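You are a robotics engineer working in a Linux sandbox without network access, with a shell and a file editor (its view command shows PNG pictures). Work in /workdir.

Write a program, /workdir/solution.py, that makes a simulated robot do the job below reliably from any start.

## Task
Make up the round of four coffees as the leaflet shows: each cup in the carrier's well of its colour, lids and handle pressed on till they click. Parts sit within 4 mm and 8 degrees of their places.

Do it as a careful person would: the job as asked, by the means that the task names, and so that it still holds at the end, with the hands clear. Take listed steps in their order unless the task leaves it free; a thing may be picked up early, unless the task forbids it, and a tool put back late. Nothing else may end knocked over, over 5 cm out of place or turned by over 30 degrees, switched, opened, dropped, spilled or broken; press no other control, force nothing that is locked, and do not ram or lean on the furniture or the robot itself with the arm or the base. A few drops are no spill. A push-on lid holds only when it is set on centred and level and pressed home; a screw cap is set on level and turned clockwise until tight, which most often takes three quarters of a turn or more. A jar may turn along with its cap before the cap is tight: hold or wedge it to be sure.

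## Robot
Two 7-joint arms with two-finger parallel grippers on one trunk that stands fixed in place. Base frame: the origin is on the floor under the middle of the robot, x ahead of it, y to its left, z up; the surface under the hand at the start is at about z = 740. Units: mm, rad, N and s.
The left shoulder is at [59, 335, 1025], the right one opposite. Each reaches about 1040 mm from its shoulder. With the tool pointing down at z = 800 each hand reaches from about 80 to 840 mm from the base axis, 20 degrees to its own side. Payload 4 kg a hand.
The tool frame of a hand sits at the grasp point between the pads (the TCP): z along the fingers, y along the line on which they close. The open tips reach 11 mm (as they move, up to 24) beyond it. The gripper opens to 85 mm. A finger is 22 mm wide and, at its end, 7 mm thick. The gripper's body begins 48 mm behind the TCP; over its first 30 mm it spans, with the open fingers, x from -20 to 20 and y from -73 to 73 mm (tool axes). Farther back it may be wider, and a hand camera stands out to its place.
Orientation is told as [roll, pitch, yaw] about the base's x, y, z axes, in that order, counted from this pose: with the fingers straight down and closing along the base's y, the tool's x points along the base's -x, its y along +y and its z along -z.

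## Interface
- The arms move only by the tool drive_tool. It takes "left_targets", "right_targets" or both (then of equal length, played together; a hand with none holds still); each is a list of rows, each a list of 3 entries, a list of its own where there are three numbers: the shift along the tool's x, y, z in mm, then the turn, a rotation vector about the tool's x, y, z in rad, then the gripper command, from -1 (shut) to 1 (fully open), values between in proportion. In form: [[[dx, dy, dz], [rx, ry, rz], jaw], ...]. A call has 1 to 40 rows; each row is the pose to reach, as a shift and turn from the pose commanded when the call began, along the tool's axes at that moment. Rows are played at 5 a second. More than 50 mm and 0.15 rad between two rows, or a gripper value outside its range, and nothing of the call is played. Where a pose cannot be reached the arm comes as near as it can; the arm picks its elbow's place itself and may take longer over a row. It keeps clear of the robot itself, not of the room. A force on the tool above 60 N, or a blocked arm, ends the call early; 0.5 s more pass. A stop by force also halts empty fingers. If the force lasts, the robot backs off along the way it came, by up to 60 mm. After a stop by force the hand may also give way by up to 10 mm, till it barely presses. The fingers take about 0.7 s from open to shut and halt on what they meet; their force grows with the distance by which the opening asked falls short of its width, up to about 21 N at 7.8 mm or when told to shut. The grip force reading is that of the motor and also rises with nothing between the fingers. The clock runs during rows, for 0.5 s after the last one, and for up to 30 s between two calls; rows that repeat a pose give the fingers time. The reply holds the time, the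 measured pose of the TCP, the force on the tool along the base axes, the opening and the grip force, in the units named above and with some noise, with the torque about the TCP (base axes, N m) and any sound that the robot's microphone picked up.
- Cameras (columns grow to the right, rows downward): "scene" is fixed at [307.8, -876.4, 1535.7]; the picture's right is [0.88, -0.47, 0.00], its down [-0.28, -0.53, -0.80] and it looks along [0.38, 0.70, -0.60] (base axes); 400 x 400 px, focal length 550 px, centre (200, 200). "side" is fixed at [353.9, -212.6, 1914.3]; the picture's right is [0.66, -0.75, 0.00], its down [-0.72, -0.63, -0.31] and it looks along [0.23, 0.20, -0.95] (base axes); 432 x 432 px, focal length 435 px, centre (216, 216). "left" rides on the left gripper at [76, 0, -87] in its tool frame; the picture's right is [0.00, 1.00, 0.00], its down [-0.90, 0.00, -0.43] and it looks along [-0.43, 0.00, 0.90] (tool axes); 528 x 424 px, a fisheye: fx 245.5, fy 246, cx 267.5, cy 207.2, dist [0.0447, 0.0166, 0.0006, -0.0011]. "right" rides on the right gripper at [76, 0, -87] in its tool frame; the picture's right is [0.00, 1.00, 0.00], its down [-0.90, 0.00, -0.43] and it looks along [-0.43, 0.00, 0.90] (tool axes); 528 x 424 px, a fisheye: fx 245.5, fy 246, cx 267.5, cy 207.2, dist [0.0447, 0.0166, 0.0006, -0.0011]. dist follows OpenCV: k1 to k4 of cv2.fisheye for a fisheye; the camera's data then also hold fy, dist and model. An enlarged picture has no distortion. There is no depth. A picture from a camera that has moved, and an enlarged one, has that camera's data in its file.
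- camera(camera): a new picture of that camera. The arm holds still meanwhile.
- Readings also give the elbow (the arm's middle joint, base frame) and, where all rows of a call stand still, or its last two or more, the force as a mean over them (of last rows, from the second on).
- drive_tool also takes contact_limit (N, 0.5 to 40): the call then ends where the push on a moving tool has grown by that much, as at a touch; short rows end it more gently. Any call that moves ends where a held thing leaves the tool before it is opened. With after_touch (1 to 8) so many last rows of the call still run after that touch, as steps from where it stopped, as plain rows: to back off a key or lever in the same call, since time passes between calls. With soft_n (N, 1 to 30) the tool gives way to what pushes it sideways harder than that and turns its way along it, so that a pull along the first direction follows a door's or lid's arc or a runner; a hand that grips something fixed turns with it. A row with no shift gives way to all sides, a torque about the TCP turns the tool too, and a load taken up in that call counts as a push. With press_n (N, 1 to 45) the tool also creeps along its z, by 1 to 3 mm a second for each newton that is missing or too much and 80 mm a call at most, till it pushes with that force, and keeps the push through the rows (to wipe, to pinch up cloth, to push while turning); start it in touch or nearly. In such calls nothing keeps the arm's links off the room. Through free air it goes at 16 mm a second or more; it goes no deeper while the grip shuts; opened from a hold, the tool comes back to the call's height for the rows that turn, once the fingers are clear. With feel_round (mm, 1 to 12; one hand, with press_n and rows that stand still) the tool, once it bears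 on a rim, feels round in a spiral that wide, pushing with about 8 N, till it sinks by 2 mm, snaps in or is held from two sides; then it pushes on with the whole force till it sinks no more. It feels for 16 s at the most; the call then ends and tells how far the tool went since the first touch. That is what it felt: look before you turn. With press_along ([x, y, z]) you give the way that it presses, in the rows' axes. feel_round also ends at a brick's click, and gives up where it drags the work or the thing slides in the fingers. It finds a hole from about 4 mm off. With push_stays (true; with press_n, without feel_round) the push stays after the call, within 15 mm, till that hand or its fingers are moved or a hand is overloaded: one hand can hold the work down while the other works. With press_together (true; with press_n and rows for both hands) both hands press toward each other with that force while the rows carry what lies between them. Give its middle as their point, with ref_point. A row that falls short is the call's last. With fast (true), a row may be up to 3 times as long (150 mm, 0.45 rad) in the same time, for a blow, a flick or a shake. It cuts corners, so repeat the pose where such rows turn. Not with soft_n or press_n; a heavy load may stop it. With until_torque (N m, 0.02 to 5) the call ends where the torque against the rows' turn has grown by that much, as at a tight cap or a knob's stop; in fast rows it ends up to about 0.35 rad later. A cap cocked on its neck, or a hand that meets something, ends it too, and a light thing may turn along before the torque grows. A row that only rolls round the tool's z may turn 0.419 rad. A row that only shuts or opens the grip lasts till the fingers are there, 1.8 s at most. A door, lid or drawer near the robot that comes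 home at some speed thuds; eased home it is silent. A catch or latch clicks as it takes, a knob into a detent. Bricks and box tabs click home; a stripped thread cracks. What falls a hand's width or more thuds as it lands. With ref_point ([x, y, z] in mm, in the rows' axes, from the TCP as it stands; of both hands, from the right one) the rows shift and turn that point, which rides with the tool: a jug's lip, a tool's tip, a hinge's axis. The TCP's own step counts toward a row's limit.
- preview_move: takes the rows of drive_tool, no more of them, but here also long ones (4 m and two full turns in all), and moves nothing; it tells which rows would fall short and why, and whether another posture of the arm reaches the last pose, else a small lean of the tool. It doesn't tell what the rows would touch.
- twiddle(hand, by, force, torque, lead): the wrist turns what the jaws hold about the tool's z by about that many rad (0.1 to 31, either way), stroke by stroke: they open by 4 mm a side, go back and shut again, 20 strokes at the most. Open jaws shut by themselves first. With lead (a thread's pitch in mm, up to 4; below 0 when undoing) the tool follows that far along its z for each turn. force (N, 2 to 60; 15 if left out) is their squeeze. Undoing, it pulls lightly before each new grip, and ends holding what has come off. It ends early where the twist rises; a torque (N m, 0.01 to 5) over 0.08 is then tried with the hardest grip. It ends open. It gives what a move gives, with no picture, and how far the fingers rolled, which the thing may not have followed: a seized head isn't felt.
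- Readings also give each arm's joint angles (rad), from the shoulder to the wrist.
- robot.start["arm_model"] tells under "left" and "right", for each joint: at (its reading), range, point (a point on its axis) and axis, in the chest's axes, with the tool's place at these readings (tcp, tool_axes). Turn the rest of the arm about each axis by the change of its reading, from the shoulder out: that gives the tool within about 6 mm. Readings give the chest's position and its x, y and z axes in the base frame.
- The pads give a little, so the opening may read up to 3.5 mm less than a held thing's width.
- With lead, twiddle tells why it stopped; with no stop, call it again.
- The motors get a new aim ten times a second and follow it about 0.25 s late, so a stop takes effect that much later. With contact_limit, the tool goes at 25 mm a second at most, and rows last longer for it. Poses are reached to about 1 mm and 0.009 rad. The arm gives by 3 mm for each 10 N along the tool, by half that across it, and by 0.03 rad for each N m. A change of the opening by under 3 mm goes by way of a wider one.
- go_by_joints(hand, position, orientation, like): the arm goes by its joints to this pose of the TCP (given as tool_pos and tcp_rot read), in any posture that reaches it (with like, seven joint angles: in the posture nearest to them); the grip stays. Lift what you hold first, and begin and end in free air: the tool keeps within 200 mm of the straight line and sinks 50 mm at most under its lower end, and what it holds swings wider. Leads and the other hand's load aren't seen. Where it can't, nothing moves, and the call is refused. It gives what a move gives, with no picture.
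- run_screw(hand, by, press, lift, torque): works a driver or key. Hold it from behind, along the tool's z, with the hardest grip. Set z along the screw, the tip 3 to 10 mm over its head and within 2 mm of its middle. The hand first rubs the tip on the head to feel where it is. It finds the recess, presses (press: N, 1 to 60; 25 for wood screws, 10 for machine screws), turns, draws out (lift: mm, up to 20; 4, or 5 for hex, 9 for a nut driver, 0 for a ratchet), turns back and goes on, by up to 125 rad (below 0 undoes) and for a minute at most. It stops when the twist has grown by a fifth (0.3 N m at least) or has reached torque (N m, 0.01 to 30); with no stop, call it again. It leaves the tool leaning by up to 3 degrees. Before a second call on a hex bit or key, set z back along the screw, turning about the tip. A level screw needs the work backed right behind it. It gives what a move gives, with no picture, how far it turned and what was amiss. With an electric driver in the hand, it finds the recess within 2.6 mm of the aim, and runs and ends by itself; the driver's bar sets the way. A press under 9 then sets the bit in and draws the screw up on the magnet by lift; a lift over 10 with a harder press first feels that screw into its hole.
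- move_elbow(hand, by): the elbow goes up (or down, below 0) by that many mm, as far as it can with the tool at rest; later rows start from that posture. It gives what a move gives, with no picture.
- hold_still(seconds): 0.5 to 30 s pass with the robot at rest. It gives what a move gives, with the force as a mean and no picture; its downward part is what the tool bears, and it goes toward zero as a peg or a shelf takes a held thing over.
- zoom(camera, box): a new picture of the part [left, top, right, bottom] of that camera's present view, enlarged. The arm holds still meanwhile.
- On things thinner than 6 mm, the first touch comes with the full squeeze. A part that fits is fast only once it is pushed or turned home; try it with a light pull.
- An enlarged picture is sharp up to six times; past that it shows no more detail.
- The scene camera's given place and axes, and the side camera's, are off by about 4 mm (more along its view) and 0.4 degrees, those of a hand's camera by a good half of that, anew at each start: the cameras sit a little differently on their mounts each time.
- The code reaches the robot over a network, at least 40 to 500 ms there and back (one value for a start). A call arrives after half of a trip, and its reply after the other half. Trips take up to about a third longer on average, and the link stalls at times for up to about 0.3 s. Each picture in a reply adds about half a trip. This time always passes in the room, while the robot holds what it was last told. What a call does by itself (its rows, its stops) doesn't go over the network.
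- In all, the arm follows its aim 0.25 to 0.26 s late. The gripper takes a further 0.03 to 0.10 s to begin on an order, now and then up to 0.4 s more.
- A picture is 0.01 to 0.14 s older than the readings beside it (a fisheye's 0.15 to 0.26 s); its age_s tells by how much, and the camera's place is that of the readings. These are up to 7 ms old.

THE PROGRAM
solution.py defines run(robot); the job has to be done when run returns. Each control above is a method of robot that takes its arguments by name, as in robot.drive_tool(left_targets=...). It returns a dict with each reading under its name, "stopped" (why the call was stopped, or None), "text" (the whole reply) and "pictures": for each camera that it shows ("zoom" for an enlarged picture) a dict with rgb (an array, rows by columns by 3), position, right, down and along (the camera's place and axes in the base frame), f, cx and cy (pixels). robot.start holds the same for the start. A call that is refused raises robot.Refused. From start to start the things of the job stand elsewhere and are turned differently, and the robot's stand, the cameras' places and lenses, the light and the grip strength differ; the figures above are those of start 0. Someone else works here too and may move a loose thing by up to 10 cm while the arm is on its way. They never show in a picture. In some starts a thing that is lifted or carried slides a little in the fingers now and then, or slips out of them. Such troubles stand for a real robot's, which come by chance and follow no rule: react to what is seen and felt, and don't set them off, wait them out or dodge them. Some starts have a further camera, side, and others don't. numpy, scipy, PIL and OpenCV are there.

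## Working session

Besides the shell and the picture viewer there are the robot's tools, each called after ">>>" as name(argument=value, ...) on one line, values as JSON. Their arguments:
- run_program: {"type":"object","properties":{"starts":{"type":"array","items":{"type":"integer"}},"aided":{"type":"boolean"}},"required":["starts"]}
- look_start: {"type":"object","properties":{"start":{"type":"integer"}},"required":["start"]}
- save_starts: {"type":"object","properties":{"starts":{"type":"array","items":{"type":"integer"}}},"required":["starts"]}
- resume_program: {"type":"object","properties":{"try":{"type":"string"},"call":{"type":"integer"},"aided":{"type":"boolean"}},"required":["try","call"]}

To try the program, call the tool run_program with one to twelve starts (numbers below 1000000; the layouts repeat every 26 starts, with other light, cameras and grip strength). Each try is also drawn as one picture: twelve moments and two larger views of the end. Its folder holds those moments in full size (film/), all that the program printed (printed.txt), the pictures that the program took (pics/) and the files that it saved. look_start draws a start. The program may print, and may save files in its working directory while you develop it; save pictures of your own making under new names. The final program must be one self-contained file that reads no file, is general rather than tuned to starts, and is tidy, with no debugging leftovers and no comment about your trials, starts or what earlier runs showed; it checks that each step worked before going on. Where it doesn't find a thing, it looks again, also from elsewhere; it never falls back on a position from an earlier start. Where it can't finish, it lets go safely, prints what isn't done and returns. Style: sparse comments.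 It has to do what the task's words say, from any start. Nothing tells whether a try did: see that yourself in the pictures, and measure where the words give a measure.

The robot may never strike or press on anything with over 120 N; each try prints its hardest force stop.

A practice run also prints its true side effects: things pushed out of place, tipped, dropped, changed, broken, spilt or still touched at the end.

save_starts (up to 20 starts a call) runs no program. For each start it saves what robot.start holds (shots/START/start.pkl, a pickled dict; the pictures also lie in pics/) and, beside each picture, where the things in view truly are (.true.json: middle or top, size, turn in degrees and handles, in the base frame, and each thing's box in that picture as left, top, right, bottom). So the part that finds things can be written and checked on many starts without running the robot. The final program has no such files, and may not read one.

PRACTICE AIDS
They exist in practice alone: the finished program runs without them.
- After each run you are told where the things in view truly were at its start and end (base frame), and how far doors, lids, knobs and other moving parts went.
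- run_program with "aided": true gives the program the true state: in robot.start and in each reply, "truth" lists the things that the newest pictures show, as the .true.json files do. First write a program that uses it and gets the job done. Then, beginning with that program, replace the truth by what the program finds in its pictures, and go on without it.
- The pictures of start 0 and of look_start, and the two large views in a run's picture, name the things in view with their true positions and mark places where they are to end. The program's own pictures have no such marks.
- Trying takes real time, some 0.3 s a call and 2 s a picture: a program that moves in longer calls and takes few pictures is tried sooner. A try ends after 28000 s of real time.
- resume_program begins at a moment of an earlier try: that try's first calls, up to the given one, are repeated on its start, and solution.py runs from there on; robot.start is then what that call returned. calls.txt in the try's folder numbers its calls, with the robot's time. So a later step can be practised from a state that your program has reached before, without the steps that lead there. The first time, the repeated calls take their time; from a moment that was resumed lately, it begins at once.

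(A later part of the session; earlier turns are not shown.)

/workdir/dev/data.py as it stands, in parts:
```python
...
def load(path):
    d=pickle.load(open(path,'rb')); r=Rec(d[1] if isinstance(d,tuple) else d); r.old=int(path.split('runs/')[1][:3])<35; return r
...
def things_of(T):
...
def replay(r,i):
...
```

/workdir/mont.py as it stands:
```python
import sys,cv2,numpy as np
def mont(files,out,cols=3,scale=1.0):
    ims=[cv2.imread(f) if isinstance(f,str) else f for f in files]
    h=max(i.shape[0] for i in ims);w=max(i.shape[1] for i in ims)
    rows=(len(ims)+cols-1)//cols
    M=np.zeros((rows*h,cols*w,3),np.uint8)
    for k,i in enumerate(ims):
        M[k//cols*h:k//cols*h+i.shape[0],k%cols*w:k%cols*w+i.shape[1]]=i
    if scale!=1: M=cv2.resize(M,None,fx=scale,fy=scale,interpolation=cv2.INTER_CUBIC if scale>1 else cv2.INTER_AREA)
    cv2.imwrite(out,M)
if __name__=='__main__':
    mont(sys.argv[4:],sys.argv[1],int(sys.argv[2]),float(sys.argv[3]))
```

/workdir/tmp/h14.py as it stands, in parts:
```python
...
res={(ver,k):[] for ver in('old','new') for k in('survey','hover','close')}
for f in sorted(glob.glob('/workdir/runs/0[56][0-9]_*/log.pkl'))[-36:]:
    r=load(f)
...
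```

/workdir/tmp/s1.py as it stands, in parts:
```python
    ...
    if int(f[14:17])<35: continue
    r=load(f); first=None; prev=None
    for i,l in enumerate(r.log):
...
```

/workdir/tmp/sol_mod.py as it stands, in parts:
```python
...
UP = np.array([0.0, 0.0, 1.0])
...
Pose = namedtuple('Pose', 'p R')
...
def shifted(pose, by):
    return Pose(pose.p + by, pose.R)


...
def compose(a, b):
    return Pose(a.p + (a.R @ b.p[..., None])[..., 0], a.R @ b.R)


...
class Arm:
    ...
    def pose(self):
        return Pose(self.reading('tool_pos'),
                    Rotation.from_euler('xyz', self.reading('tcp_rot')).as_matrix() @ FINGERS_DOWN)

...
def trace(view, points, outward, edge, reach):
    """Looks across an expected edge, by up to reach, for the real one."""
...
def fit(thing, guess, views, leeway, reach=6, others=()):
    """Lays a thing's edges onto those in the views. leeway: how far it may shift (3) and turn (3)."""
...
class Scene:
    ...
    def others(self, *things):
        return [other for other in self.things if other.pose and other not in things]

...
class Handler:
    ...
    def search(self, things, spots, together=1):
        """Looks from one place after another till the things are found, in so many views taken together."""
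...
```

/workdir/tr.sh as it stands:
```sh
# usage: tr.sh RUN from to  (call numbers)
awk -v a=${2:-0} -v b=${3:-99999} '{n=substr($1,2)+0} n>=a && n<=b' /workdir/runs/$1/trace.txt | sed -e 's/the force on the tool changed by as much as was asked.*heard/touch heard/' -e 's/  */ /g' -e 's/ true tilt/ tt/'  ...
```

View /workdir/tmp/a.png

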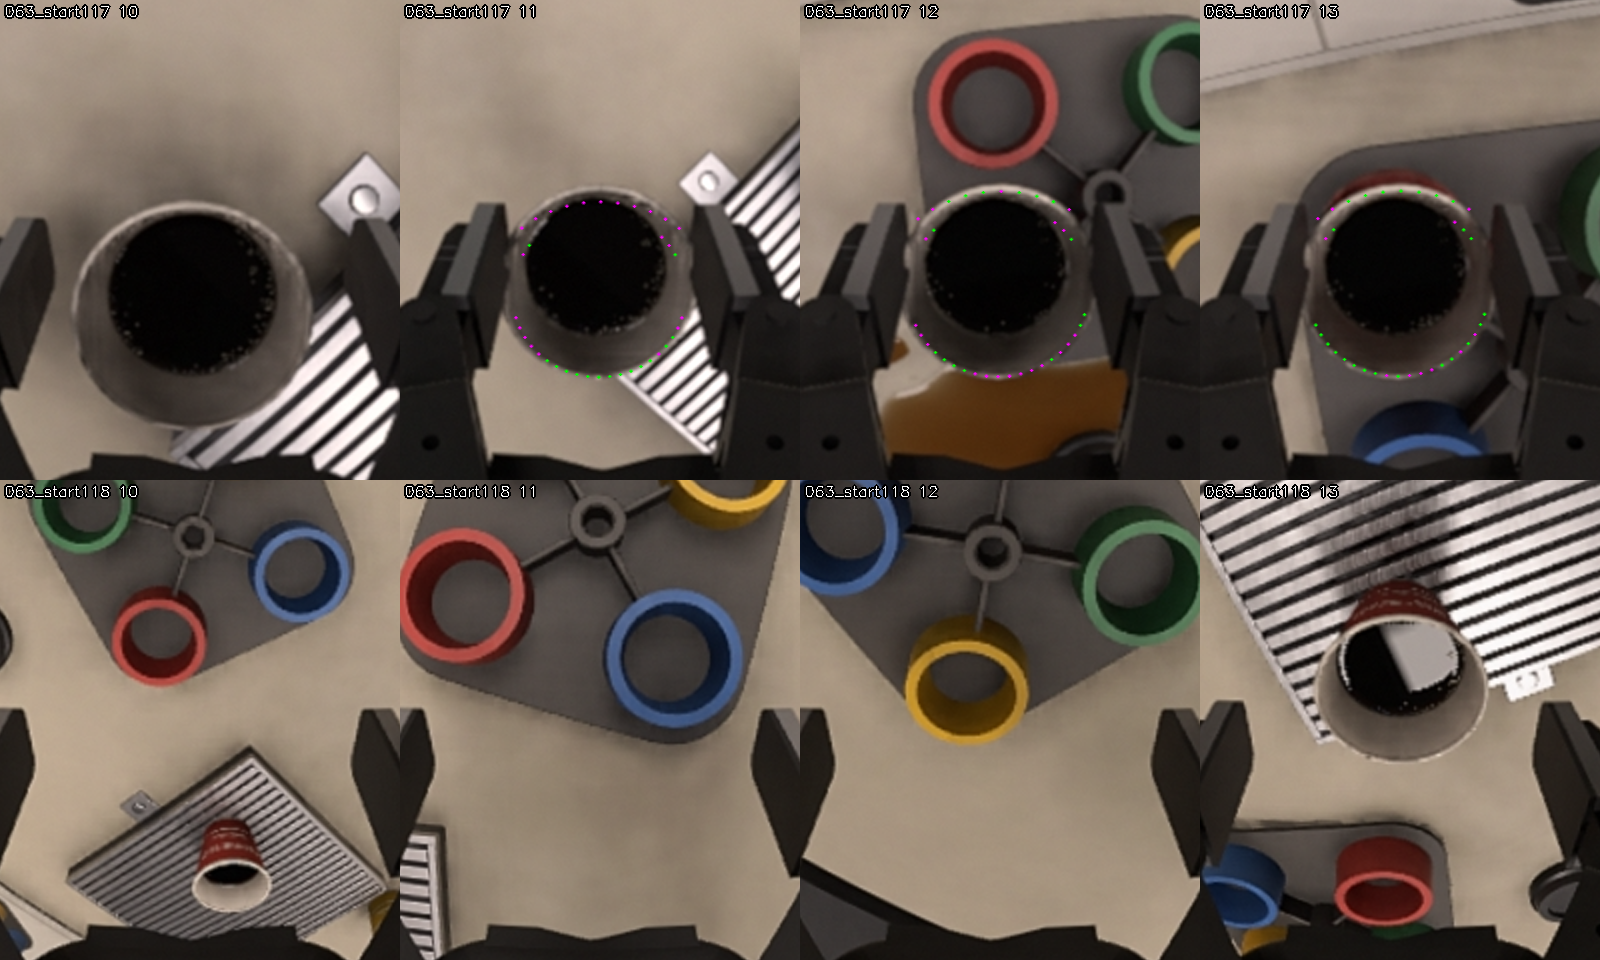

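```bash
cd /workdir && export PYTHONPATH=dev:tmp:$PYTHONPATH OMP_NUM_THREADS=1 OPENBLAS_NUM_THREADS=1; sed -i 's/    r=load(f); first=None; prev=None/    if os.path.getsize(f)<1000: continue\n    r=load(f); first=None; prev=None/' tmp/s1.py; python3 tmp/s1.py; cat > tmp/s2.py <<'E'
import re,glob,numpy as np
for kind in ('cup','lid','handle'):
    rows=[]
    for f in sorted(glob.glob('runs/0[5-9][0-9]_*/trace.txt')):
        if '063_start117' in f: continue
        for l in open(f):
            m=re.search(r'hold sup ([\d.]+)/(\d+) .*? open ([\d.]+) (?:\w+ )?'+kind+r' .*ERR \((\S+) (\S+) (\S+)\)',l)
            if m: rows.append([float(x) for x in m.groups()])
    r=np.array(rows); print(kind,len(r),'support quantiles',np.quantile(r[:,0],[0,.01,.03,.1,.25,.5,.9]),'err z',np.quantile(r[:,5],[0,.01,.1,.5,.9,.99,1]),'xy',np.quantile(np.hypot(r[:,3],r[:,4]),[.5,.9,.99,1]).round(1))
E
python3 tmp/s2.py; W=170 sh tr.sh 063_start121 | grep -B7 -A2 "SETBACK" | cut -c1-170
```

```text
036_start2 29 lid moved [1. 0. 6.] tilt 1 open 56.5 z 822.0
048_start43 63 cup moved [ 2. -1.  3.] tilt 6 open 50.6 z 862.0
049_start56 59 handle moved [ -2.  18. -94.] tilt 90 open 0.0 z 748.0
050_start59 44 lid moved [-1. -1.  5.] tilt 0 open 56.4 z 846.0
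050_start59 45 lid moved [-0. -1.  9.] tilt 1 open 56.4 z 852.0
050_start64 54 lid moved [ 1. -0.  6.] tilt 1 open 56.4 z 849.0
052_start25 43 cup moved [0. 0. 6.] tilt 0 open 51.4 z 864.0
052_start25 71 handle moved [ 2. -2.  2.] tilt 90 open 15.9 z 844.0
052_start48 25 cup moved [  0.  -0. -12.] tilt 0 open 49.4 z 848.0
054_start50 44 lid moved [-2. -3.  0.] tilt 0 open 57.0 z 844.0
054_start50 52 lid moved [-1.  1.  9.] tilt 3 open 57.2 z 853.0
054_start50 54 lid moved [ 0.  0. 18.] tilt 1 open 56.4 z 860.0
054_start50 57 lid moved [-2.  0. 25.] tilt 1 open 56.2 z 867.0
054_start77 19 cup moved [-1. -1.  6.] tilt 2 open 50.3 z 865.0
059_start80 48 lid moved [ 0. -1.  7.] tilt 1 open 56.4 z 823.0
059_start80 49 lid moved [-0. -1. 11.] tilt 1 open 56.4 z 852.0
059_start84 45 lid moved [-0. -1.  5.] tilt 0 open 56.5 z 847.0
063_start105 32 cup moved [  0.  -0. -20.] tilt 0 open 49.5 z 839.0
063_start114 21 cup moved [-0. -1.  7.] tilt 0 open 50.1 z 784.0
063_start117 11 cup moved [  0.   2. -27.] tilt 3 open 49.7 z 833.0
063_start118 62 lid moved [ 0.  1. -5.] tilt 1 open 54.3 z 839.0
{'lid': 296, 'cup': 290, 'handle': 71}
cup 948 support quantiles [0.48   0.57   0.6341 0.71   0.78   0.85   0.96  ] err z [-3.5   -2.2   -1.2    0.1    1.6    2.853  6.   ] xy [0.7 1.3 2.  8.7]
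lid 717 support quantiles [0.04   0.5516 0.61   0.72   0.83   0.95   1.    ] err z [-6.5   -3.168 -1.    -0.3    0.3    0.6    0.7  ] xy [0.6 1.1 2.5 2.9]
handle 228 support quantiles [0.67   0.72   0.7843 0.84   0.8875 0.93   0.97  ] err z [-5.1   -3.673 -2.3   -1.4   -0.1    0.973  1.4  ] xy [0.9 2.2 3.  4.4]
[303 430s] jaw 70.0 -> 70.0 grip 0.1 (459.4 -0.2 814.6) F (-0.5 0.0 -0.2)
[303 430s] == cover cpu 39
[306 435s] at left (697 191 850) yaw (180) tilt (0) j (0.2 1.0 -0.1 0.9 0.1 1.3 -0.3)
[308 436s] pic 53 left
[308 436s] measure True sup 0.97/104 lid (696.6 191.1 747.8) tilt 0.0 ERR (-0.4 0.1 -0.2) tt 0 yaw -15.0
[308 436s] measure True sup 1.00/89 lid (713.0 2.4 747.8) tilt 0.0 ERR (0.0 0.4 -0.2) tt 0 yaw -145.0
[310 442s]  row 18 (left hand): touch  (694.6 192.4 772.8) F (-1.2 -0.1 0.9) open 73.4
[310 442s] SETBACK the left hand met something on its way down
[312 446s] == cover cpu 40
[314 449s] at left (713 3 852) yaw (101) tilt (9) j (0.3 1.2 -0.4 0.4 0.3 1.4 0.9)
--
[347 490s] pressed True (546.1 28.4 817.1) F (-1.6 0.7 3.2)
[348 492s] jaw 70.0 -> 69.9 grip 0.0 (546.9 29.1 816.5) F (-0.3 0.7 1.0)
[348 492s] == cover cpu 42
[351 497s] at left (697 191 850) yaw (-146) tilt (0) j (0.3 1.0 0.1 0.9 -0.1 1.3 -0.8)
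[353 499s] pic 59 left
[353 499s] measure True sup 0.95/106 lid (696.5 191.1 747.8) tilt 0.0 ERR (-0.5 0.1 -0.2) tt 0 yaw -15.0
[355 504s]  row 18 (left hand): touch  (696.5 191.2 773.1) F (-0.4 0.3 2.1) open 73.4
[355 504s] SETBACK the left hand met something on its way down
[357 507s] == cover cpu 43
[359 512s] at left (697 191 850) yaw (90) tilt (0) j (0.1 1.0 -0.3 0.9 0.3 1.3 1.2)
--
[398 564s] measure True sup 0.85/144 handle (582.9 -139.1 748.0) tilt 90.0 ERR (0.9 0.9 -0.0) tt 90 yaw -36.0
[398 564s] measure True sup 0.85/330 carrier (487.3 56.0 755.5) tilt 0.0 yaw 109.0 ERR (0.3 0.0 0.5) tt 0 yaw 109.0
[402 571s] pic 66 right
[402 571s] measure False sup 0.08/110 handle (582.9 -139.1 748.0) tilt 90.0 ERR (97.9 -20.1 -0.0)!! tt 90 yaw -24.0
[402 571s] measure False sup 0.09/109 handle (582.9 -139.1 748.0) tilt 90.0 ERR (97.9 -20.1 -0.0)!! tt 90 yaw -24.0
[402 571s] measure True sup 0.78/89 handle (486.3 -118.1 748.0) tilt 90.0 ERR (1.3 0.9 -0.0) tt 90 yaw -24.0
[402 571s] find handle True (511.4 -63.1 748.0)
[402 571s] SETBACK the handle has moved
[404 575s] == stand_handle cpu 45
[406 578s] at right (478 -137 860) yaw (65) tilt (32) j (-0.0 0.5 -0.2 2.1 -1.1 0.4 -1.1)
```

```bash
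cd /workdir && export PYTHONPATH=dev:tmp:$PYTHONPATH OMP_NUM_THREADS=1 OPENBLAS_NUM_THREADS=1; cat > tmp/s3.py <<'E'
# what a refit from the as-gripped hold, lowered by d, gives at every look with a cup in the hand
from data import *
out=[]
for f in sorted(glob.glob('/workdir/runs/0[56][0-9]_*/log.pkl')):
    if os.path.getsize(f)<1000: continue
    name=f[14:-8]
    if not (name[:3] in('059','063') or name=='052_start48'): continue
    r=load(f); prev=None
    for i,l in enumerate(r.log):
        me,ld,hd=l['arms'][l['cam']]
        if ld is None or ld>5: prev=None; continue
        if prev!=ld: first=Pose(*hd); k=0
        prev=ld; k+=1
        if k>4: continue
        sc,a,v=replay(r,i); t=[x for x in things_of(v.truth) if x.name==a.load.name]
        if not t: continue
        tool=a.pose; g=compose(tool,first); x,y,z=tool.R.T; others=sc.others(a.load)
        fr=np.vstack([np.pad([4*x,.6*y,4*z],((0,0),(0,3))),0.03*np.array([[0,0,0,*np.cross(y,g.R[:,2])]])])
        res=[fit(a.load,shifted(g,-d*UP),[v],fr,5,others) for d in (0,7,14,21,28)]
        out.append((name,i,k,(g.p-t[0].pose.p)[2],[(q.support,q.count,np.linalg.norm(q.pose.p-t[0].pose.p)) for q in res]))
pickle.dump(out,open('tmp/s3.pkl','wb'))
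for name,i,k,s,res in out:
    R=np.array(res); good=R[R[:,2]<5]; bad=R[R[:,2]>=5]
    gs=good[:,0].max() if len(good) else 0; bs=bad[:,0].max() if len(bad) else 0
    if s>8 or bs>gs-0.1: print(name,i,k,f'slide {s:.0f}',' '.join(f'{a:.2f}/{b:.0f}/{c:.0f}' for a,b,c in res))
print(len(out))
E
time python3 tmp/s3.py
```

```text
052_start48 25 1 slide 12 0.64/98/1 0.64/98/1 0.64/98/1 0.64/98/1 0.19/107/13
052_start48 26 2 slide 10 0.86/99/2 0.86/99/2 0.86/99/2 0.26/105/13 0.27/107/25
052_start48 27 3 slide 10 0.81/99/1 0.81/100/1 0.82/100/1 0.23/87/13 0.35/92/25
052_start48 28 4 slide 10 0.87/73/1 0.86/75/1 0.85/76/1 0.20/56/13 0.55/58/25
059_start78 11 1 slide -0 0.88/45/1 0.78/54/7 0.76/56/8 0.36/82/28 0.33/82/29
059_start83 35 4 slide -2 0.71/43/1 0.65/46/1 0.51/60/16 0.63/52/22 0.63/52/22
059_start85 14 4 slide -1 0.62/54/1 0.62/54/2 0.19/58/15 0.56/56/21 0.55/54/21
059_start86 13 3 slide -1 0.79/67/0 0.79/67/0 0.31/87/19 0.70/89/37 0.70/89/37
059_start89 31 4 slide -0 0.71/55/0 0.71/54/0 0.25/56/12 0.39/57/27 0.63/54/21
063_start105 32 1 slide 20 0.89/98/1 0.88/99/1 0.88/99/1 0.89/98/1 0.89/98/1
063_start105 33 2 slide 20 0.96/98/1 0.94/99/1 0.95/99/1 0.95/99/1 0.95/99/1
063_start105 34 3 slide 20 0.28/64/22 0.43/80/18 0.88/99/1 0.89/99/1 0.89/99/1
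063_start105 35 4 slide 20 0.19/54/21 0.57/57/22 0.92/83/0 0.92/83/0 0.92/83/0
063_start114 13 3 slide -3 0.73/70/1 0.28/94/13 0.63/94/38 0.45/90/24 0.46/92/25
063_start114 14 4 slide -4 0.75/47/1 0.30/82/8 0.81/65/38 0.59/57/25 0.58/56/19
063_start114 35 4 slide -1 0.73/52/0 0.74/52/0 0.40/59/15 0.64/53/19 0.64/53/19
063_start116 35 4 slide 1 0.68/48/1 0.66/49/1 0.35/56/13 0.63/53/19 0.56/54/20
063_start117 11 1 slide 27 0.56/35/32 0.44/39/22 0.40/55/17 0.70/87/1 0.72/89/1
063_start117 12 2 slide 26 0.47/36/29 0.31/40/21 0.53/87/6 0.69/88/2 0.70/88/2
063_start117 13 3 slide 27 0.54/36/29 0.49/38/24 0.35/48/18 0.79/88/2 0.80/88/2
063_start117 14 4 slide 26 0.45/36/29 0.39/45/21 0.69/85/1 0.68/86/1 0.66/87/1
063_start118 39 4 slide 0 0.67/54/1 0.68/53/1 0.13/58/15 0.62/55/22 0.62/55/22
388
real	1m57.213s
user	1m56.299s
sys	0m0.672s
```

```bash
cd /workdir; ls; wc -l dev/*.py; cat build.sh; cat dev/26_search.py
```

```text
bak
build.sh
dev
mont.py
pics
runs
shots
solution.py
start0
tmp
tr.sh
trace.txt
  280 dev/10_core.py
   98 dev/20_view.py
  261 dev/22_things.py
  108 dev/24_fit.py
  230 dev/26_search.py
  222 dev/30_plan.py
  464 dev/40_job.py
   80 dev/90_debug.py
   55 dev/base.py
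   21 dev/cam.py
   31 dev/collect1.py
   27 dev/collect2.py
   69 dev/data.py
    6 dev/ed.py
 1952 total
cd /workdir; cat dev/[1-4][0-9]_*.py > solution.py; [ "$1" = final ] || cat dev/90_debug.py >> solution.py; python3 -m pyflakes solution.py 2>/dev/null; python3 -c "import solution"; wc -l solution.py


TABLE_TOP = np.arange(300, 1060, 5), np.arange(-620, 620, 5)


def rate(probes, poses, views):
    """The share of the probes' points that look as they should, for each pose."""
    total, weight = 0.3 * 0.03, 0.03
    for probe in probes:
        points = place(poses, probe.points)
        normals = np.atleast_2d(probe.normals) @ np.swapaxes(poses.R, -1, -2)
        for view in views:
            rays = view.camera.p - points
            distances = np.sqrt((rays * rays).sum(-1))
            pixels = view.project(points)
            weights = ramp((rays * normals).sum(-1) / distances, 0, 0.25) * view.sees(pixels)
            weights *= np.minimum(view.data['f'] / distances, 0.8) / len(probes)
            total = total + (weights * view.read(view.channels[probe.channel], pixels)).mean(-1)
            weight = weight + weights.mean(-1)
    return total / weight


def merit(result):
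    return result.support * (result.count >= 35)


def candidates(thing, spots, views, count):
    """The likeliest poses of a thing, well apart, with their scores."""
    turns = len(thing.stances)
    poses, scores = Pose(spots, np.tile(thing.stances[turns // 2], (len(spots), 1, 1))), np.ones(len(spots))
    for stage, probes in enumerate(thing.marks + thing.turned_marks):
        if stage == len(thing.marks):
            best = np.argsort(-scores)[:40000 // turns]
            poses = Pose(np.repeat(poses.p[best], turns, 0), np.tile(thing.stances, (len(best), 1, 1)))
            scores = np.repeat(np.sqrt(scores[best]), turns)
        if len(scores):
            scores = scores * rate(probes, poses, views)
            keep = scores > max(0.25 * scores.max(), 0.32 * 0.4 ** stage)
            poses, scores = pick(poses, keep), scores[keep]
    found = []
    while len(found) < count and scores.any():
        best = scores.argmax()
        found.append((pick(poses, best), scores[best]))
        scores = scores * (np.linalg.norm(poses.p - poses.p[best], axis=1) > 16)
    return found


class Scene:
    """What is known about the things on the table."""

    def __init__(self):
        self.table = NOMINAL_TABLE
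        self.carrier, self.leaflet, self.handle = Carrier('carrier'), Leaflet('leaflet'), Handle('handle')
        self.cups, self.lids = [Cup(colour) for colour in COLOURS], [Lid('lid') for _ in COLOURS]
        self.things = [self.carrier, self.leaflet, *self.cups, *self.lids, self.handle]
        self.riders, self.views = [], []

    def others(self, *things):
        return [other for other in self.things if other.pose and other not in things]

    def put(self, thing, pose):
        """Notes a new pose; what stands on the carrier goes along with it."""
        if thing is self.carrier:
            for rider in self.riders:
                rider.pose = compose(pose, compose(inverse(thing.pose), rider.pose))
        thing.pose = pose

    def rests(self, thing, pose):
        """The heights at which a thing's origin may be at that place."""
        perches = thing.perches(self)
        near = perches[np.linalg.norm(perches - pose.p, axis=1) < 18]
        return near[:1, 2] if len(near) else self.table + np.array(thing.levels)

    def locate(self, thing, view, reach):
        """The best fit near a thing's pose. It keeps to the known heights unless the view clearly tells otherwise."""
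        others, level = self.others(thing), np.multiply(thing.leeway, [1, 1, 0, 1, 1, 1])

        def resting(pose, height, reach, eye=view.camera.p):
            ray = pose.p - eye
            return fit(thing, shifted(pose, (height - pose.p[2]) * ray / ray[2]), [view], level, reach, others)

        guess = Pose(thing.pose.p, np.eye(3)) if thing.LEAN else thing.pose
        free = fit(thing, guess, [view], thing.leeway, reach, others)
        results = [resting(free.pose, height, 3) for height in self.rests(thing, free.pose)]
        if merit(max(results, key=merit)) < 0.7:
            # A single view may have put it at the wrong height, along that view's line of sight.
            results += [resting(guess, height, reach, thing.seen_from) for height in self.rests(thing, guess)]
        for R in thing.overturns if thing not in self.riders else ():
            pose = Pose(free.pose.p, free.pose.R @ R)
            other_way = resting(pose, self.rests(thing, pose)[0], 6)
            if merit(other_way) > max(map(merit, [*results, free])) + 0.1 * upturned(pose):
                results, free = [other_way], other_way
        doubt = 0.02 * np.linalg.norm(thing.pose.p - view.camera.p) ** 2 / 200 ** 2
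        best = max(results, key=lambda result: merit(result) - doubt * (abs(result.pose.p[2] - thing.pose.p[2]) > 8))
        lift = free.pose.p[2] - best.pose.p[2]
        if abs(lift) < 0.04 * np.linalg.norm(free.pose.p - view.camera.p):
            best = best._replace(support=max(merit(best), merit(free)))
        elif 0 < lift < 35 and merit(free) > max(merit(best) + 0.2, 0.65):
            best = free
        if thing.LEAN and merit(best) < 0.68:
            leaning = fit(thing, best.pose, [view], (6, 6, 1, thing.LEAN, thing.LEAN, 0), 6, others)
            if merit(leaning) > max(merit(best) + 0.13, 0.6):
                best = leaning
        return best

    def measure(self, thing, view, reach=6, new_place=False):
        """Refines the pose from one view. Tells whether the thing was there."""
        if new_place:
            thing.seen_from = view.camera.p
        best = self.locate(thing, view, reach)
        there = merit(best) >= thing.LEAST_SUPPORT
        if thing is self.handle:
            # Its outline is faint beside its shadow and also fits other straight edges, so its shades count too.
            likeness = np.prod([rate(probes, pick(best.pose, None), [view]) for probes in thing.turned_marks])
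            alike = best.count > 70 and best.support + 0.5 * likeness > 0.92
            there = there and alike if new_place else there or alike
        if there:
            self.put(thing, best.pose)
            thing.sure, thing.seen_from = True, view.camera.p
        return there

    def exposure(self, thing, view):
        """How well a view shows the thing where it is taken to be, in pixels a mm."""
        points = place(thing.pose, thing.points[::5])
        seen = view.sees(view.project(points))
        for other in self.others(thing, *(self.riders if thing is self.carrier else ())):
            seen &= ~other.hides(points, view.camera.p)
        return seen.mean() ** 2 * view.data['f'] / np.linalg.norm(thing.pose.p - view.camera.p)

    def find_leaflet(self, views):
        """The leaflet is only kept clear of, so a rough place from a single view will do."""
        spots = grid(*TABLE_TOP, self.table)
        found = [candidate for view in views for candidate in candidates(self.leaflet, spots, [view], 1)]
        pose, score = max(found, key=lambda candidate: candidate[1], default=(None, 0))
        if score > 0.68:
            self.leaflet.pose = pose
        return score > 0.68

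    def find(self, thing, views, near=None):
        """Searches the whole table, or round near. Tells whether the thing was found."""
        if thing is self.leaflet:
            thing.sure = self.find_leaflet(views)
            return thing.sure
        area = TABLE_TOP if near is None else np.add.outer(near[:2], np.arange(-140, 141, 4))
        spots = grid(*area, self.table + np.array(thing.levels))
        for other in self.others(thing, *(self.riders if thing is self.carrier else ())):
            if isinstance(other, (Carrier, Leaflet, type(thing))):
                height = other.pose.p[2] - 3 * isinstance(other, Cup)
                spots = spots[other.distance(spots * [1, 1, 0] + height * UP) > 8]
        if isinstance(thing, Cup):
            spots = np.concatenate([spots, thing.perches(self)])
        before, reach = thing.pose, 13 if thing is self.handle else 8
        for pose, _ in candidates(thing, spots, views, 6):
            self.put(thing, pose)
            clearest = sorted(views, key=lambda view: -self.exposure(thing, view))[:2]
            if any(self.exposure(thing, view) > 0.25 and self.measure(thing, view, reach, True) for view in clearest):
                return True
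        if before:
            self.put(thing, before)
        thing.pose, thing.sure = before, False
        return False

    def track(self, thing, view):
        """Finds a thing where it was, or near there."""
        return self.measure(thing, view) or self.measure(thing, view, 13) or self.find(thing, [view], thing.pose.p)

    def well(self, cup):
        """Where the cup's origin belongs."""
        return self.carrier.pose.p + self.carrier.pose.R @ [*Carrier.WELLS[cup.colour], Carrier.FLOOR + Cup.HEIGHT]

    def measure_seated(self, view):
        """Cups have a little play in their wells."""
        for cup in (rider for rider in self.riders if isinstance(rider, Cup)):
            guess = Pose(self.well(cup), np.eye(3))
            result = fit(cup, guess, [view], (1.5, 1.5, 0, 0, 0, 0), 2.5, self.others(cup))
            if result.count > 60 and result.support > 0.55 and np.linalg.norm(result.pose.p - guess.p) < 2.5:
                cup.pose = result.pose

    def before_table(self, point, view, others):
        """Whether the view shows the point with nothing but the table behind it."""
        eye = view.camera.p
        spot = point + (point - eye) * (point[2] - self.table) / max(eye[2] - point[2], 1)
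        on_table = all(span[0] + 50 < at < span[-1] for at, span in zip(spot, TABLE_TOP))
        return on_table and not any(other.hides(point[None], eye, behind=True)[0] for other in others)

    def measure_load(self, arm, view):
        """Measures how the load lies in the fingers; it may have slid or turned between the pads."""
        thing, tool = arm.load, arm.pose
        pose, others = compose(tool, arm.hold), self.others(thing)
        x, y, z = tool.R.T
        shifts = np.pad([4 * x, 0.6 * y, 4 * z], ((0, 0), (0, 3)))
        turns = np.array([[*np.cross(y, pose.p - tool.p - 15 * z), *y],
                          [0, 0, 0, *np.cross(y, pose.R[:, 2])], [0, 0, 0, *pose.R[:, 2]]])
        slides = (0, -1.7, 1.7)
        # Only a clear sight of the far end tells a small swing from a slide.
        usual = np.multiply(thing.PLAY, (self.before_table(pose.p, view, others), 1, 1))

        def refit(guess, play=usual, starts=grid(0, 0, 0)):
            freedoms = np.vstack([shifts, np.c_[list(play)] * turns])
            return max((fit(thing, moved(guess, start @ freedoms[[0, 2, 3]]), [view], freedoms, 5, others)
                        for start in starts), key=lambda result: merit(result) * result.count ** 0.3)

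        def credit(result):
            """A glossy lid looks smaller before a dark ground, as if it had slid along the line of sight."""
            in_depth = abs(unit(result.pose.p - pose.p) @ unit(pose.p - view.camera.p)) > 0.9
            return 0 if isinstance(thing, Lid) and in_depth and result.support < 0.93 else merit(result)

        # The freer a fit is, the more clearly it has to be the better one.
        best = Fit(pose, support(match(thing, pose, view, 1.5, others), pose), 0)
        if credit(near := refit(pose)) > max(0.55, min(best.support + 0.12, 0.8)):
            best = near
        if credit(as_gripped := refit(compose(tool, arm.first_hold))) > max(0.85, best.support + 0.1):
            best = as_gripped
        for play, starts, least, gain in ((usual, grid(slides, slides, 0), 0.7, 0.15),
                                          (np.maximum(usual, (0.1, 0.05, 0)), grid(*[slides] * 3), 0.8, 0.3)):
            if best.support < 0.68 and credit(far := refit(pose, play, starts)) > max(least, best.support + gain):
                best = far
        thing.pose, arm.hold = best.pose, compose(inverse(tool), best.pose)
        return best

    def socket_is_empty(self, view):
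        """An empty socket's hole is much darker than its rim."""
        rings = (place(self.carrier.pose, circle(radius, Carrier.SOCKET_TOP, 16)) for radius in (2.2, 9))
        hole, rim = (view.read(view.channels['grey'], view.project(ring)) for ring in rings)
        return np.median(hole) < 0.55 * np.quantile(rim, 0.25)

    def carrier_stayed(self, view):
        """Whether what the view shows of the carrier and its riders is still in place."""
        matches = [match(thing, thing.pose, view, 2.5, self.others(thing)) for thing in (self.carrier, *self.riders)]
        return sum(found.trust @ (found.weights - 0.72) for found in matches) > 0
```

```bash
cd /workdir; cat dev/30_plan.py; cat dev/ed.py; cat dev/data.py
```

```text
CARRY_HEIGHT, STAND_OFF = 95.0, 90.0
SIGHT_LINE, SIGHT_LINE_PAST_LOAD = np.array([-0.24, 0.0, 0.97]), np.array([0.1, 0.0, 1.0])

Seat = namedtuple('Seat', 'poses costs')


def hand_cloud(opening):
    """Points all over the hand, its camera and the wrist, in tool axes."""
    blocks = hand_blocks(opening) + [box_corners((58, 98), (-17, 17), (-118, -74)),
                                     box_corners((30, 85), (-47, 47), (-175, -120)),
                                     box_corners((-62, -35), (-20, 20), (-130, -90))]
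    first, second = np.triu_indices(8)
    wrist = lathe(*[(48, z) for z in range(-340, -90, 48)], count=10)
    return np.concatenate([wrist, *((block[first] + block[second]) / 2 for block in blocks)])


def camera_side(R):
    """The level direction from the fingers to the camera."""
    return -spin(yaw_of(R))[..., 0]


def outward(arm, point):
    return unit((point - arm.shoulder) * [1, 1, 0])


class Planner:
    def __init__(self, scene):
        self.scene = scene
        self.grudges = []

    def cloud(self, arm):
        cloud = hand_cloud(arm.load.WIDTH if arm.load else max(arm.jaw, arm.opening))
        return np.concatenate([cloud, place(arm.hold, arm.load.points)]) if arm.load else cloud

    def clearance(self, poses, cloud, *ignored):
        points = place(poses, cloud)
        gaps = [other.distance(points).min(-1) for other in self.scene.others(*ignored)]
        return np.min([np.full(points.shape[:-2], 40.0), *gaps], axis=0)

    def hover(self, poses, cloud):
        """The same poses, raised till they pass over all that stands on the table."""
        height = CARRY_HEIGHT + 60 * (self.scene.handle in self.scene.riders)
        lack = self.scene.table + height - place(poses, cloud)[..., 2].min(-1)
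        return shifted(poses, np.multiply.outer(np.maximum(lack, 0), UP))

    def station_costs(self, arm, poses, thing, hold, opening, *ignored):
        """For tool poses that take or leave a thing, with the way straight up from there."""
        above = self.hover(poses, place(hold, thing.points))
        costs = (arm.strain(poses) + arm.strain(above)) / 2
        able = np.isfinite(costs)
        cloud = np.concatenate([hand_cloud(opening), hand_cloud(thing.WIDTH)[60::7]])
        ways = [Pose((poses.p + t * (above.p - poses.p))[able], poses.R[able]) for t in (0, 0.3, 0.65)]
        gap = np.min([self.clearance(way, cloud, thing, *ignored) for way in ways], axis=0)
        costs[able] += np.where(gap < 1.5, np.inf, (np.maximum(14 - gap, 0) / 7) ** 2)
        return costs

    def has_room(self, arm, tool, *station):
        return np.isfinite(self.station_costs(arm, pick(tool, None), *station)[0])

    def seat_costs(self, arm, thing, seat, hold):
        tools = compose(seat.poses, inverse(hold))
        aside = shifted(self.hover(tools, place(hold, thing.points)), -thing.SIDESTEP * camera_side(tools.R))
        costs = self.station_costs(arm, tools, thing, hold, thing.RELEASE, self.scene.carrier)
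        return tools, costs + arm.strain(aside) / 3 + seat.costs + self.misgivings(thing, tools)

    def misgivings(self, thing, tools):
        """A cost for tool poses like those that failed with this thing."""
        costs = np.zeros(len(tools.p))
        for other, failed in self.grudges:
            alike = abs(wrap(yaw_of(tools.R) - yaw_of(failed.R), np.pi)) < 0.45
            costs += 3 * (other is thing) * alike * (np.linalg.norm((tools.p - failed.p)[:, :2], axis=1) < 30)
        return costs

    def clutter(self, thing, tools):
        """A cost for fingertips that would not come down on bare table."""
        tips = grid((-13, 0, 13), thing.OPENING / 2 + np.array([3, 11]), 0)
        spots = Probe(np.concatenate([tips, -tips]), UP, 'bare')
        level = Pose(np.tile([*thing.pose.p[:2], self.scene.table], (len(tools.p), 1)), spin(yaw_of(tools.R)))
        return 8 * (1 - rate([spots], level, self.scene.views))

    def spare_spots(self, thing):
        """Places for a round thing where the last views showed bare table."""
        spots = grid(np.arange(420, 760, 30), np.arange(-360, 361, 30), self.scene.table)
        disc = Probe(lathe((15, 0), (30, 0), (45, 0), count=12), UP, 'bare')
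        scores = rate([disc], Pose(spots, np.tile(np.eye(3), (len(spots), 1, 1))), self.scene.views)
        best = np.argsort(-scores)[:8]
        return spots[best[scores[best] > 0.85]] + thing.levels[0] * UP

    def choose_grip(self, arms, thing, seat, active):
        """The arm and the tool pose, in the thing's frame, that suit both taking and placing it."""
        best, choice = np.inf, None
        for arm in arms:
            for grip, extra in thing.grips:
                if upturned(thing.pose):
                    grip = compose(Pose(np.zeros(3), thing.overturns[0]), grip)
                grips = compose(Pose(np.zeros(3), thing.symmetries), grip)
                tools = compose(thing.pose, grips)
                taking = self.station_costs(arm, tools, thing, inverse(grip), thing.OPENING)
                taking += extra + 0.4 * (arm is not active) + self.misgivings(thing, tools)
                if isinstance(thing, Lid):
                    taking += self.clutter(thing, tools)
                if taking.min() < best:
                    seats, placing = self.seat_costs(arm, thing, seat, inverse(grip))
                    rolls = np.subtract.outer(arm.posture(tools)[3], arm.posture(seats)[3])
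                    costs = (np.add.outer(taking, placing) + 0.15 * abs(rolls)).min(1)
                    if costs.min() < best:
                        best, choice = costs.min(), (arm, pick(grips, costs.argmin()))
        if choice is None:
            raise Setback(f'no grip brings the {thing.name} to its place')
        return choice

    def choose_seat(self, arm, seat):
        """The index of the seat's pose that suits the thing as it is held."""
        tools, costs = self.seat_costs(arm, arm.load, seat, arm.hold)
        costs += 0.3 * abs(arm.posture(tools)[3] - arm.posture(arm.ordered)[3])
        if not np.isfinite(costs.min()):
            raise Setback(f'the {arm.load.name} cannot be placed with this grip')
        return costs.argmin()

    def choose_meeting(self, giver, taker, seat):
        """The pose in which a lid is held out with its top to the taker, and the taker's grip, across the giver's."""
        lid, held = giver.load, inverse(giver.hold)
        placing = [extra + self.seat_costs(taker, lid, seat, inverse(grip))[1].min() for grip, extra in lid.grips]
        grip, _ = lid.grips[np.argmin(placing)]
        facings = [spin(taker.side * yaw) @ turn([0, lean, 0]) @ spin(YAWS[::2])
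                   for yaw in (1.1, 1.57, 2.0) for lean in (1.0, 1.57, 2.1)]
        spots, R = grid((450, 550, 650), (-100, 0, 100), (1000, 1100)), np.concatenate(facings)
        meetings = Pose(np.repeat(spots, len(R), 0), np.tile(R, (len(spots), 1, 1)))
        choices = []
        for yaw in yaw_of(held.R) + np.array([-np.pi, np.pi]) / 2:
            across = compose(Pose(np.zeros(3), spin(yaw)), grip)
            costs = 0
            for arm, tools in ((giver, compose(meetings, held)), (taker, compose(meetings, across))):
                costs += arm.strain(tools) + arm.strain(backed(tools, STAND_OFF)) + tools.R[:, 2, 1] ** 4
                costs += (arm.posture(tools)[3] / 2) ** 2
            choices.append((costs.min(), pick(meetings, costs.argmin()), across))
        cost, meeting, grip = min(choices, key=lambda choice: choice[0])
        if not np.isfinite(cost):
            raise Setback('the hands cannot meet')
        return meeting, grip

    def choose_bar_grip(self, arms, active):
        """The arm and the grip, in the handle's frame, for turning the standing handle by its bar."""
        handle = self.scene.handle
        choices = []
        for arm in arms:
            for grip, extra in handle.bar_grips:
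                tool = compose(handle.pose, grip)
                poses = compose(handle_turn(self.scene), grip)
                cost = arm.strain(poses).mean() + arm.strain(shifted(poses, 50 * UP)).mean() + extra
                choices.append((cost + (arm is not active) + self.misgivings(handle, pick(tool, None))[0], arm, grip))
        cost, arm, grip = min(choices, key=lambda choice: choice[0])
        if not np.isfinite(cost):
            raise Setback('the bar of the handle is out of reach')
        return arm, grip

    def vantage(self, arm, target, distance, yaw=0.0, tilt=-0.25):
        """A pose from which the hand's camera sees target; yaw 0 has the camera on the far side."""
        out = outward(arm, target)
        yaws, tilts, backs = grid(np.arange(-1.5, 1.6, 0.25), np.arange(-0.3, 0.31, 0.15), range(0, 200, 30)).T
        headings, cloud = np.arctan2(out[1], out[0]) + np.pi + yaw + yaws, self.cloud(arm)
        R = aim(headings, tilt + tilts)
        if isinstance(arm.load, Cup):
            R = spin(headings - yaw_of(arm.ordered.R)) @ arm.ordered.R
        sight = CAMERA_MOUNT + distance * (SIGHT_LINE_PAST_LOAD if arm.load else SIGHT_LINE)
        poses = self.hover(Pose(target - R @ sight - np.outer(backs, out), R), cloud)
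        costs = arm.strain(poses) + yaws ** 2 + (3 * tilts) ** 2 + (backs / 70) ** 2
        for best in np.argsort(costs)[:60]:
            if np.isfinite(costs[best]) and self.clearance(pick(poses, best), cloud, arm.load) > 25:
                return pick(poses, best)
        raise Setback(f'the {arm.name} hand finds no place to look from')

    def routes(self, arm, goal):
        """Free paths to goal, the easiest first. The wrist turns the way that keeps joint 7 off its stop."""
        start, cloud = arm.ordered, self.cloud(arm)
        joint = arm.reading('joint angles')[6]
        ends = Pose(np.array([start.p, goal.p]), np.array([start.R, goal.R]))
        margin = min(18, self.clearance(ends, cloud, arm.load).min() - 2)
        found = []
        for turns in (0, -1, 1):
            direct = sweep(start, goal, wrap(yaw_of(goal.R) - yaw_of(start.R)) + 2 * np.pi * turns, least=16)
            arch = np.sin(np.linspace(0, np.pi, len(direct.p))).clip(0)[:, None] ** 0.7
            for back, up in ((0, 0), (0, 50), (70, 0), (-70, 0), (70, 80), (150, 30), (150, 150), (-130, 60)):
                path = shifted(direct, arch * (up * UP - back * outward(arm, direct.p)))
                rolls = np.unwrap(arm.posture(path)[3])
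                if abs(rolls[-1] + 2 * np.pi * round((joint - rolls[0]) / (2 * np.pi))) < np.pi:
                    found.append((np.minimum(arm.strain(path), 25).mean() + np.hypot(back, up) / 60, path))
        for _, path in sorted(found, key=lambda entry: entry[0]):
            path = self.hover(path, cloud)
            if self.clearance(pick(path, slice(None, None, 2)), cloud, arm.load).min() > margin:
                yield path


def table_seat(thing, pose, spare_spots=()):
    """Where the thing lay, or failing that one of the spare spots."""
    spots, turns = np.array([pose.p, *spare_spots]), pose.R @ thing.symmetries
    which = np.repeat(np.arange(len(spots)), len(turns))
    return Seat(Pose(spots[which], np.tile(turns, (len(spots), 1, 1))), 4 * (which > 0))


def cup_seat(scene, cup):
    return Seat(Pose(np.tile(scene.well(cup), (len(YAWS), 1)), spin(YAWS)), 0)


def lid_seat(cups):
    rims = np.repeat([cup.pose.p for cup in cups], len(YAWS), axis=0)
    return Seat(Pose(rims + Lid.OVER_RIM * UP, spin(np.tile(YAWS, len(cups)))), 0)


def handle_seat(scene):
    """The pin goes in at any turn; the bar is set straight afterwards."""
    socket = np.tile(Carrier.SOCKET_FLOOR * UP, (len(YAWS), 1))
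    return Seat(compose(scene.carrier.pose, Pose(socket, spin(YAWS))), 0.3 * abs(np.sin(YAWS)))


def handle_turn(scene):
    """The poses of the standing handle while its bar is set straight."""
    handle = scene.handle.pose
    twists = np.linspace(0, wrap(yaw_of(scene.carrier.pose.R) - yaw_of(handle.R), np.pi), 20)
    return Pose(np.tile(handle.p, (len(twists), 1)), spin(twists) @ handle.R)
def sub(f,*pairs):
    f='/workdir/dev/'+f; s=open(f).read()
    for a,b in pairs:
        assert s.count(a)==1,(f,a,s.count(a))
        s=s.replace(a,b)
    open(f,'w').write(s)
import sys,pickle,glob,json,types,os
import numpy as np
sys.path[:0]=['/workdir','/workdir/dev']
from mont import mont
src=''.join(open(f).read() for f in sorted(glob.glob('/workdir/dev/[1-4][0-9]_*.py')))
open('/workdir/tmp/sol_mod.py','w').write(src); sys.path.insert(0,'/workdir/tmp')
import sol_mod as S
from sol_mod import *
np.set_printoptions(precision=2,suppress=True,linewidth=170)
AM=pickle.load(open('/workdir/shots/0/start.pkl','rb'))['arm_model']
class Rec:
    "a recorded picture set"
    def __init__(s,log):
        s.log=log; s.link=types.SimpleNamespace(readings=dict(log[0]['state'],arm_model=AM))
        s.arms={h:Arm(s.link,h) for h in SIDE}; s.white={}
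    def view(s,i):
        l=s.log[i]; s.link.readings.update(l['state'])
        zoom=l['cam'] in SIDE and l['pic'].get('model')!='fisheye'
        v=View(l['pic'],s.arms.get(l['cam']),s.white.get(l['cam']) if zoom else None)
        s.white[l['cam']]=v.white; v.tag=l['tag']; v.cam=l['cam']; v.truth=l.get('truth'); return v
def load(path):
    d=pickle.load(open(path,'rb')); r=Rec(d[1] if isinstance(d,tuple) else d); r.old=int(path.split('runs/')[1][:3])<35; return r
def shot(i):
    st=pickle.load(open(f'/workdir/shots/{i}/start.pkl','rb'))
    return Rec([dict(cam=c,pic=p,tag='start',state={k:v for k,v in st.items() if k not in('pictures','arm_model')},truth=json.load(open(f'/workdir/shots/{i}/pics/000_{c}.true.json'))['things']) for c,p in st['pictures'].items()])
def truth(r):
    T={}
    for l in r.log:
        for t in l['truth'] or []: T[(t['name'],tuple(t['centre']))]=t
    return list(T.values())
COLL=sorted(glob.glob('/workdir/runs/00[89]_*/log.pkl'))
def show(v,scale=1):
    im=v.rgb.astype(np.uint8).copy(); e=cv2.morphologyEx(v.blocked,cv2.MORPH_GRADIENT,np.ones((2,2)))>0; im[e]=(255,0,255)
    return cv2.resize(im[...,::-1],None,fx=scale,fy=scale,interpolation=cv2.INTER_CUBIC)
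def things_of(T):
    out=[]
    for t in T:
        c=np.array(t['centre'],float); z0,z1=t['foot_top_z']; y=np.radians(t['yaw']); n=t['name']
        if n=='cup carrier': out.append(Carrier('carrier',Pose(np.array([*c[:2],z0]),spin(y))))
        elif 'espresso cup' in n: out.append(Cup(n.split()[0],Pose(np.array([*c[:2],c[2]+27]),np.eye(3))))
        elif 'lid' in n: out.append(Lid('lid',Pose(c,np.eye(3) if t['tilt']<90 else Lid.overturns[0])))
        elif 'handle' in n:
            R=spin(y)@turn([np.pi/2,0,0]) if t['tilt']>45 else spin(y)
            out.append(Handle('handle',Pose(c-60.5*R[:,2],R)))
    return out
def draw(v,thing,pose,others=(),size=400,half=None):
    c=v.project(pose.p+pose.R@np.mean([s.centre for s in thing.solids],0)); f=match(thing,pose,v,1.5,others)
    px=v.project(place(pose,f.points))
    h=half or (np.abs(px-c).max()*1.3 if len(px) else 50); k=size/2/h
    im=cv2.warpAffine(v.rgb.astype(np.uint8),np.array([[k,0,size/2-c[0]*k],[0,k,size/2-c[1]*k]]),(size,size),flags=cv2.INTER_CUBIC)[...,::-1].copy()
    e=misses(f,pose)
    for p,w,m in zip(px,f.weights,e):
        cv2.circle(im,tuple((((p-c)*k+size/2)*8).round().astype(int)),9,(0,255,0) if w>.5 and abs(m)<2.5 else (255,0,255),-1,cv2.LINE_AA,3)
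    return im
def replay(r,i):
    "scene, arm and view as they were at picture i"
    l=r.log[i]; sc=Scene(); sc.table=l['table']
    for t,p in zip(sc.things,l['poses']): t.pose=p and Pose(*p); t.sure=bool(p)
    if r.old:
        for t in sc.lids: t.pose=t.pose and compose(t.pose,Pose(7.8*UP,np.eye(3)))
    sc.riders=[sc.things[k] for k in l['riders']]
    for n,(me,ld,hd) in l['arms'].items():
        a=r.arms[n]; a.mount_error=me; a.load=None if ld is None else sc.things[ld]; a.hold=hd and Pose(*hd)
        if r.old and isinstance(a.load,Lid): a.hold=compose(a.hold,Pose(7.8*UP,np.eye(3)))
    v=r.view(i); a=r.arms.get(l['cam'])
    if a and a.load: a.load.pose=compose(a.pose,a.hold)
    return sc,a,v
def run_(n): return load(sorted(glob.glob(f'/workdir/runs/{n}*/log.pkl'))[-1])
def label(im,s): cv2.putText(im,s,(4,16),0,.5,(0,0,0),3); cv2.putText(im,s,(4,16),0,.5,(255,255,255),1); return im
```

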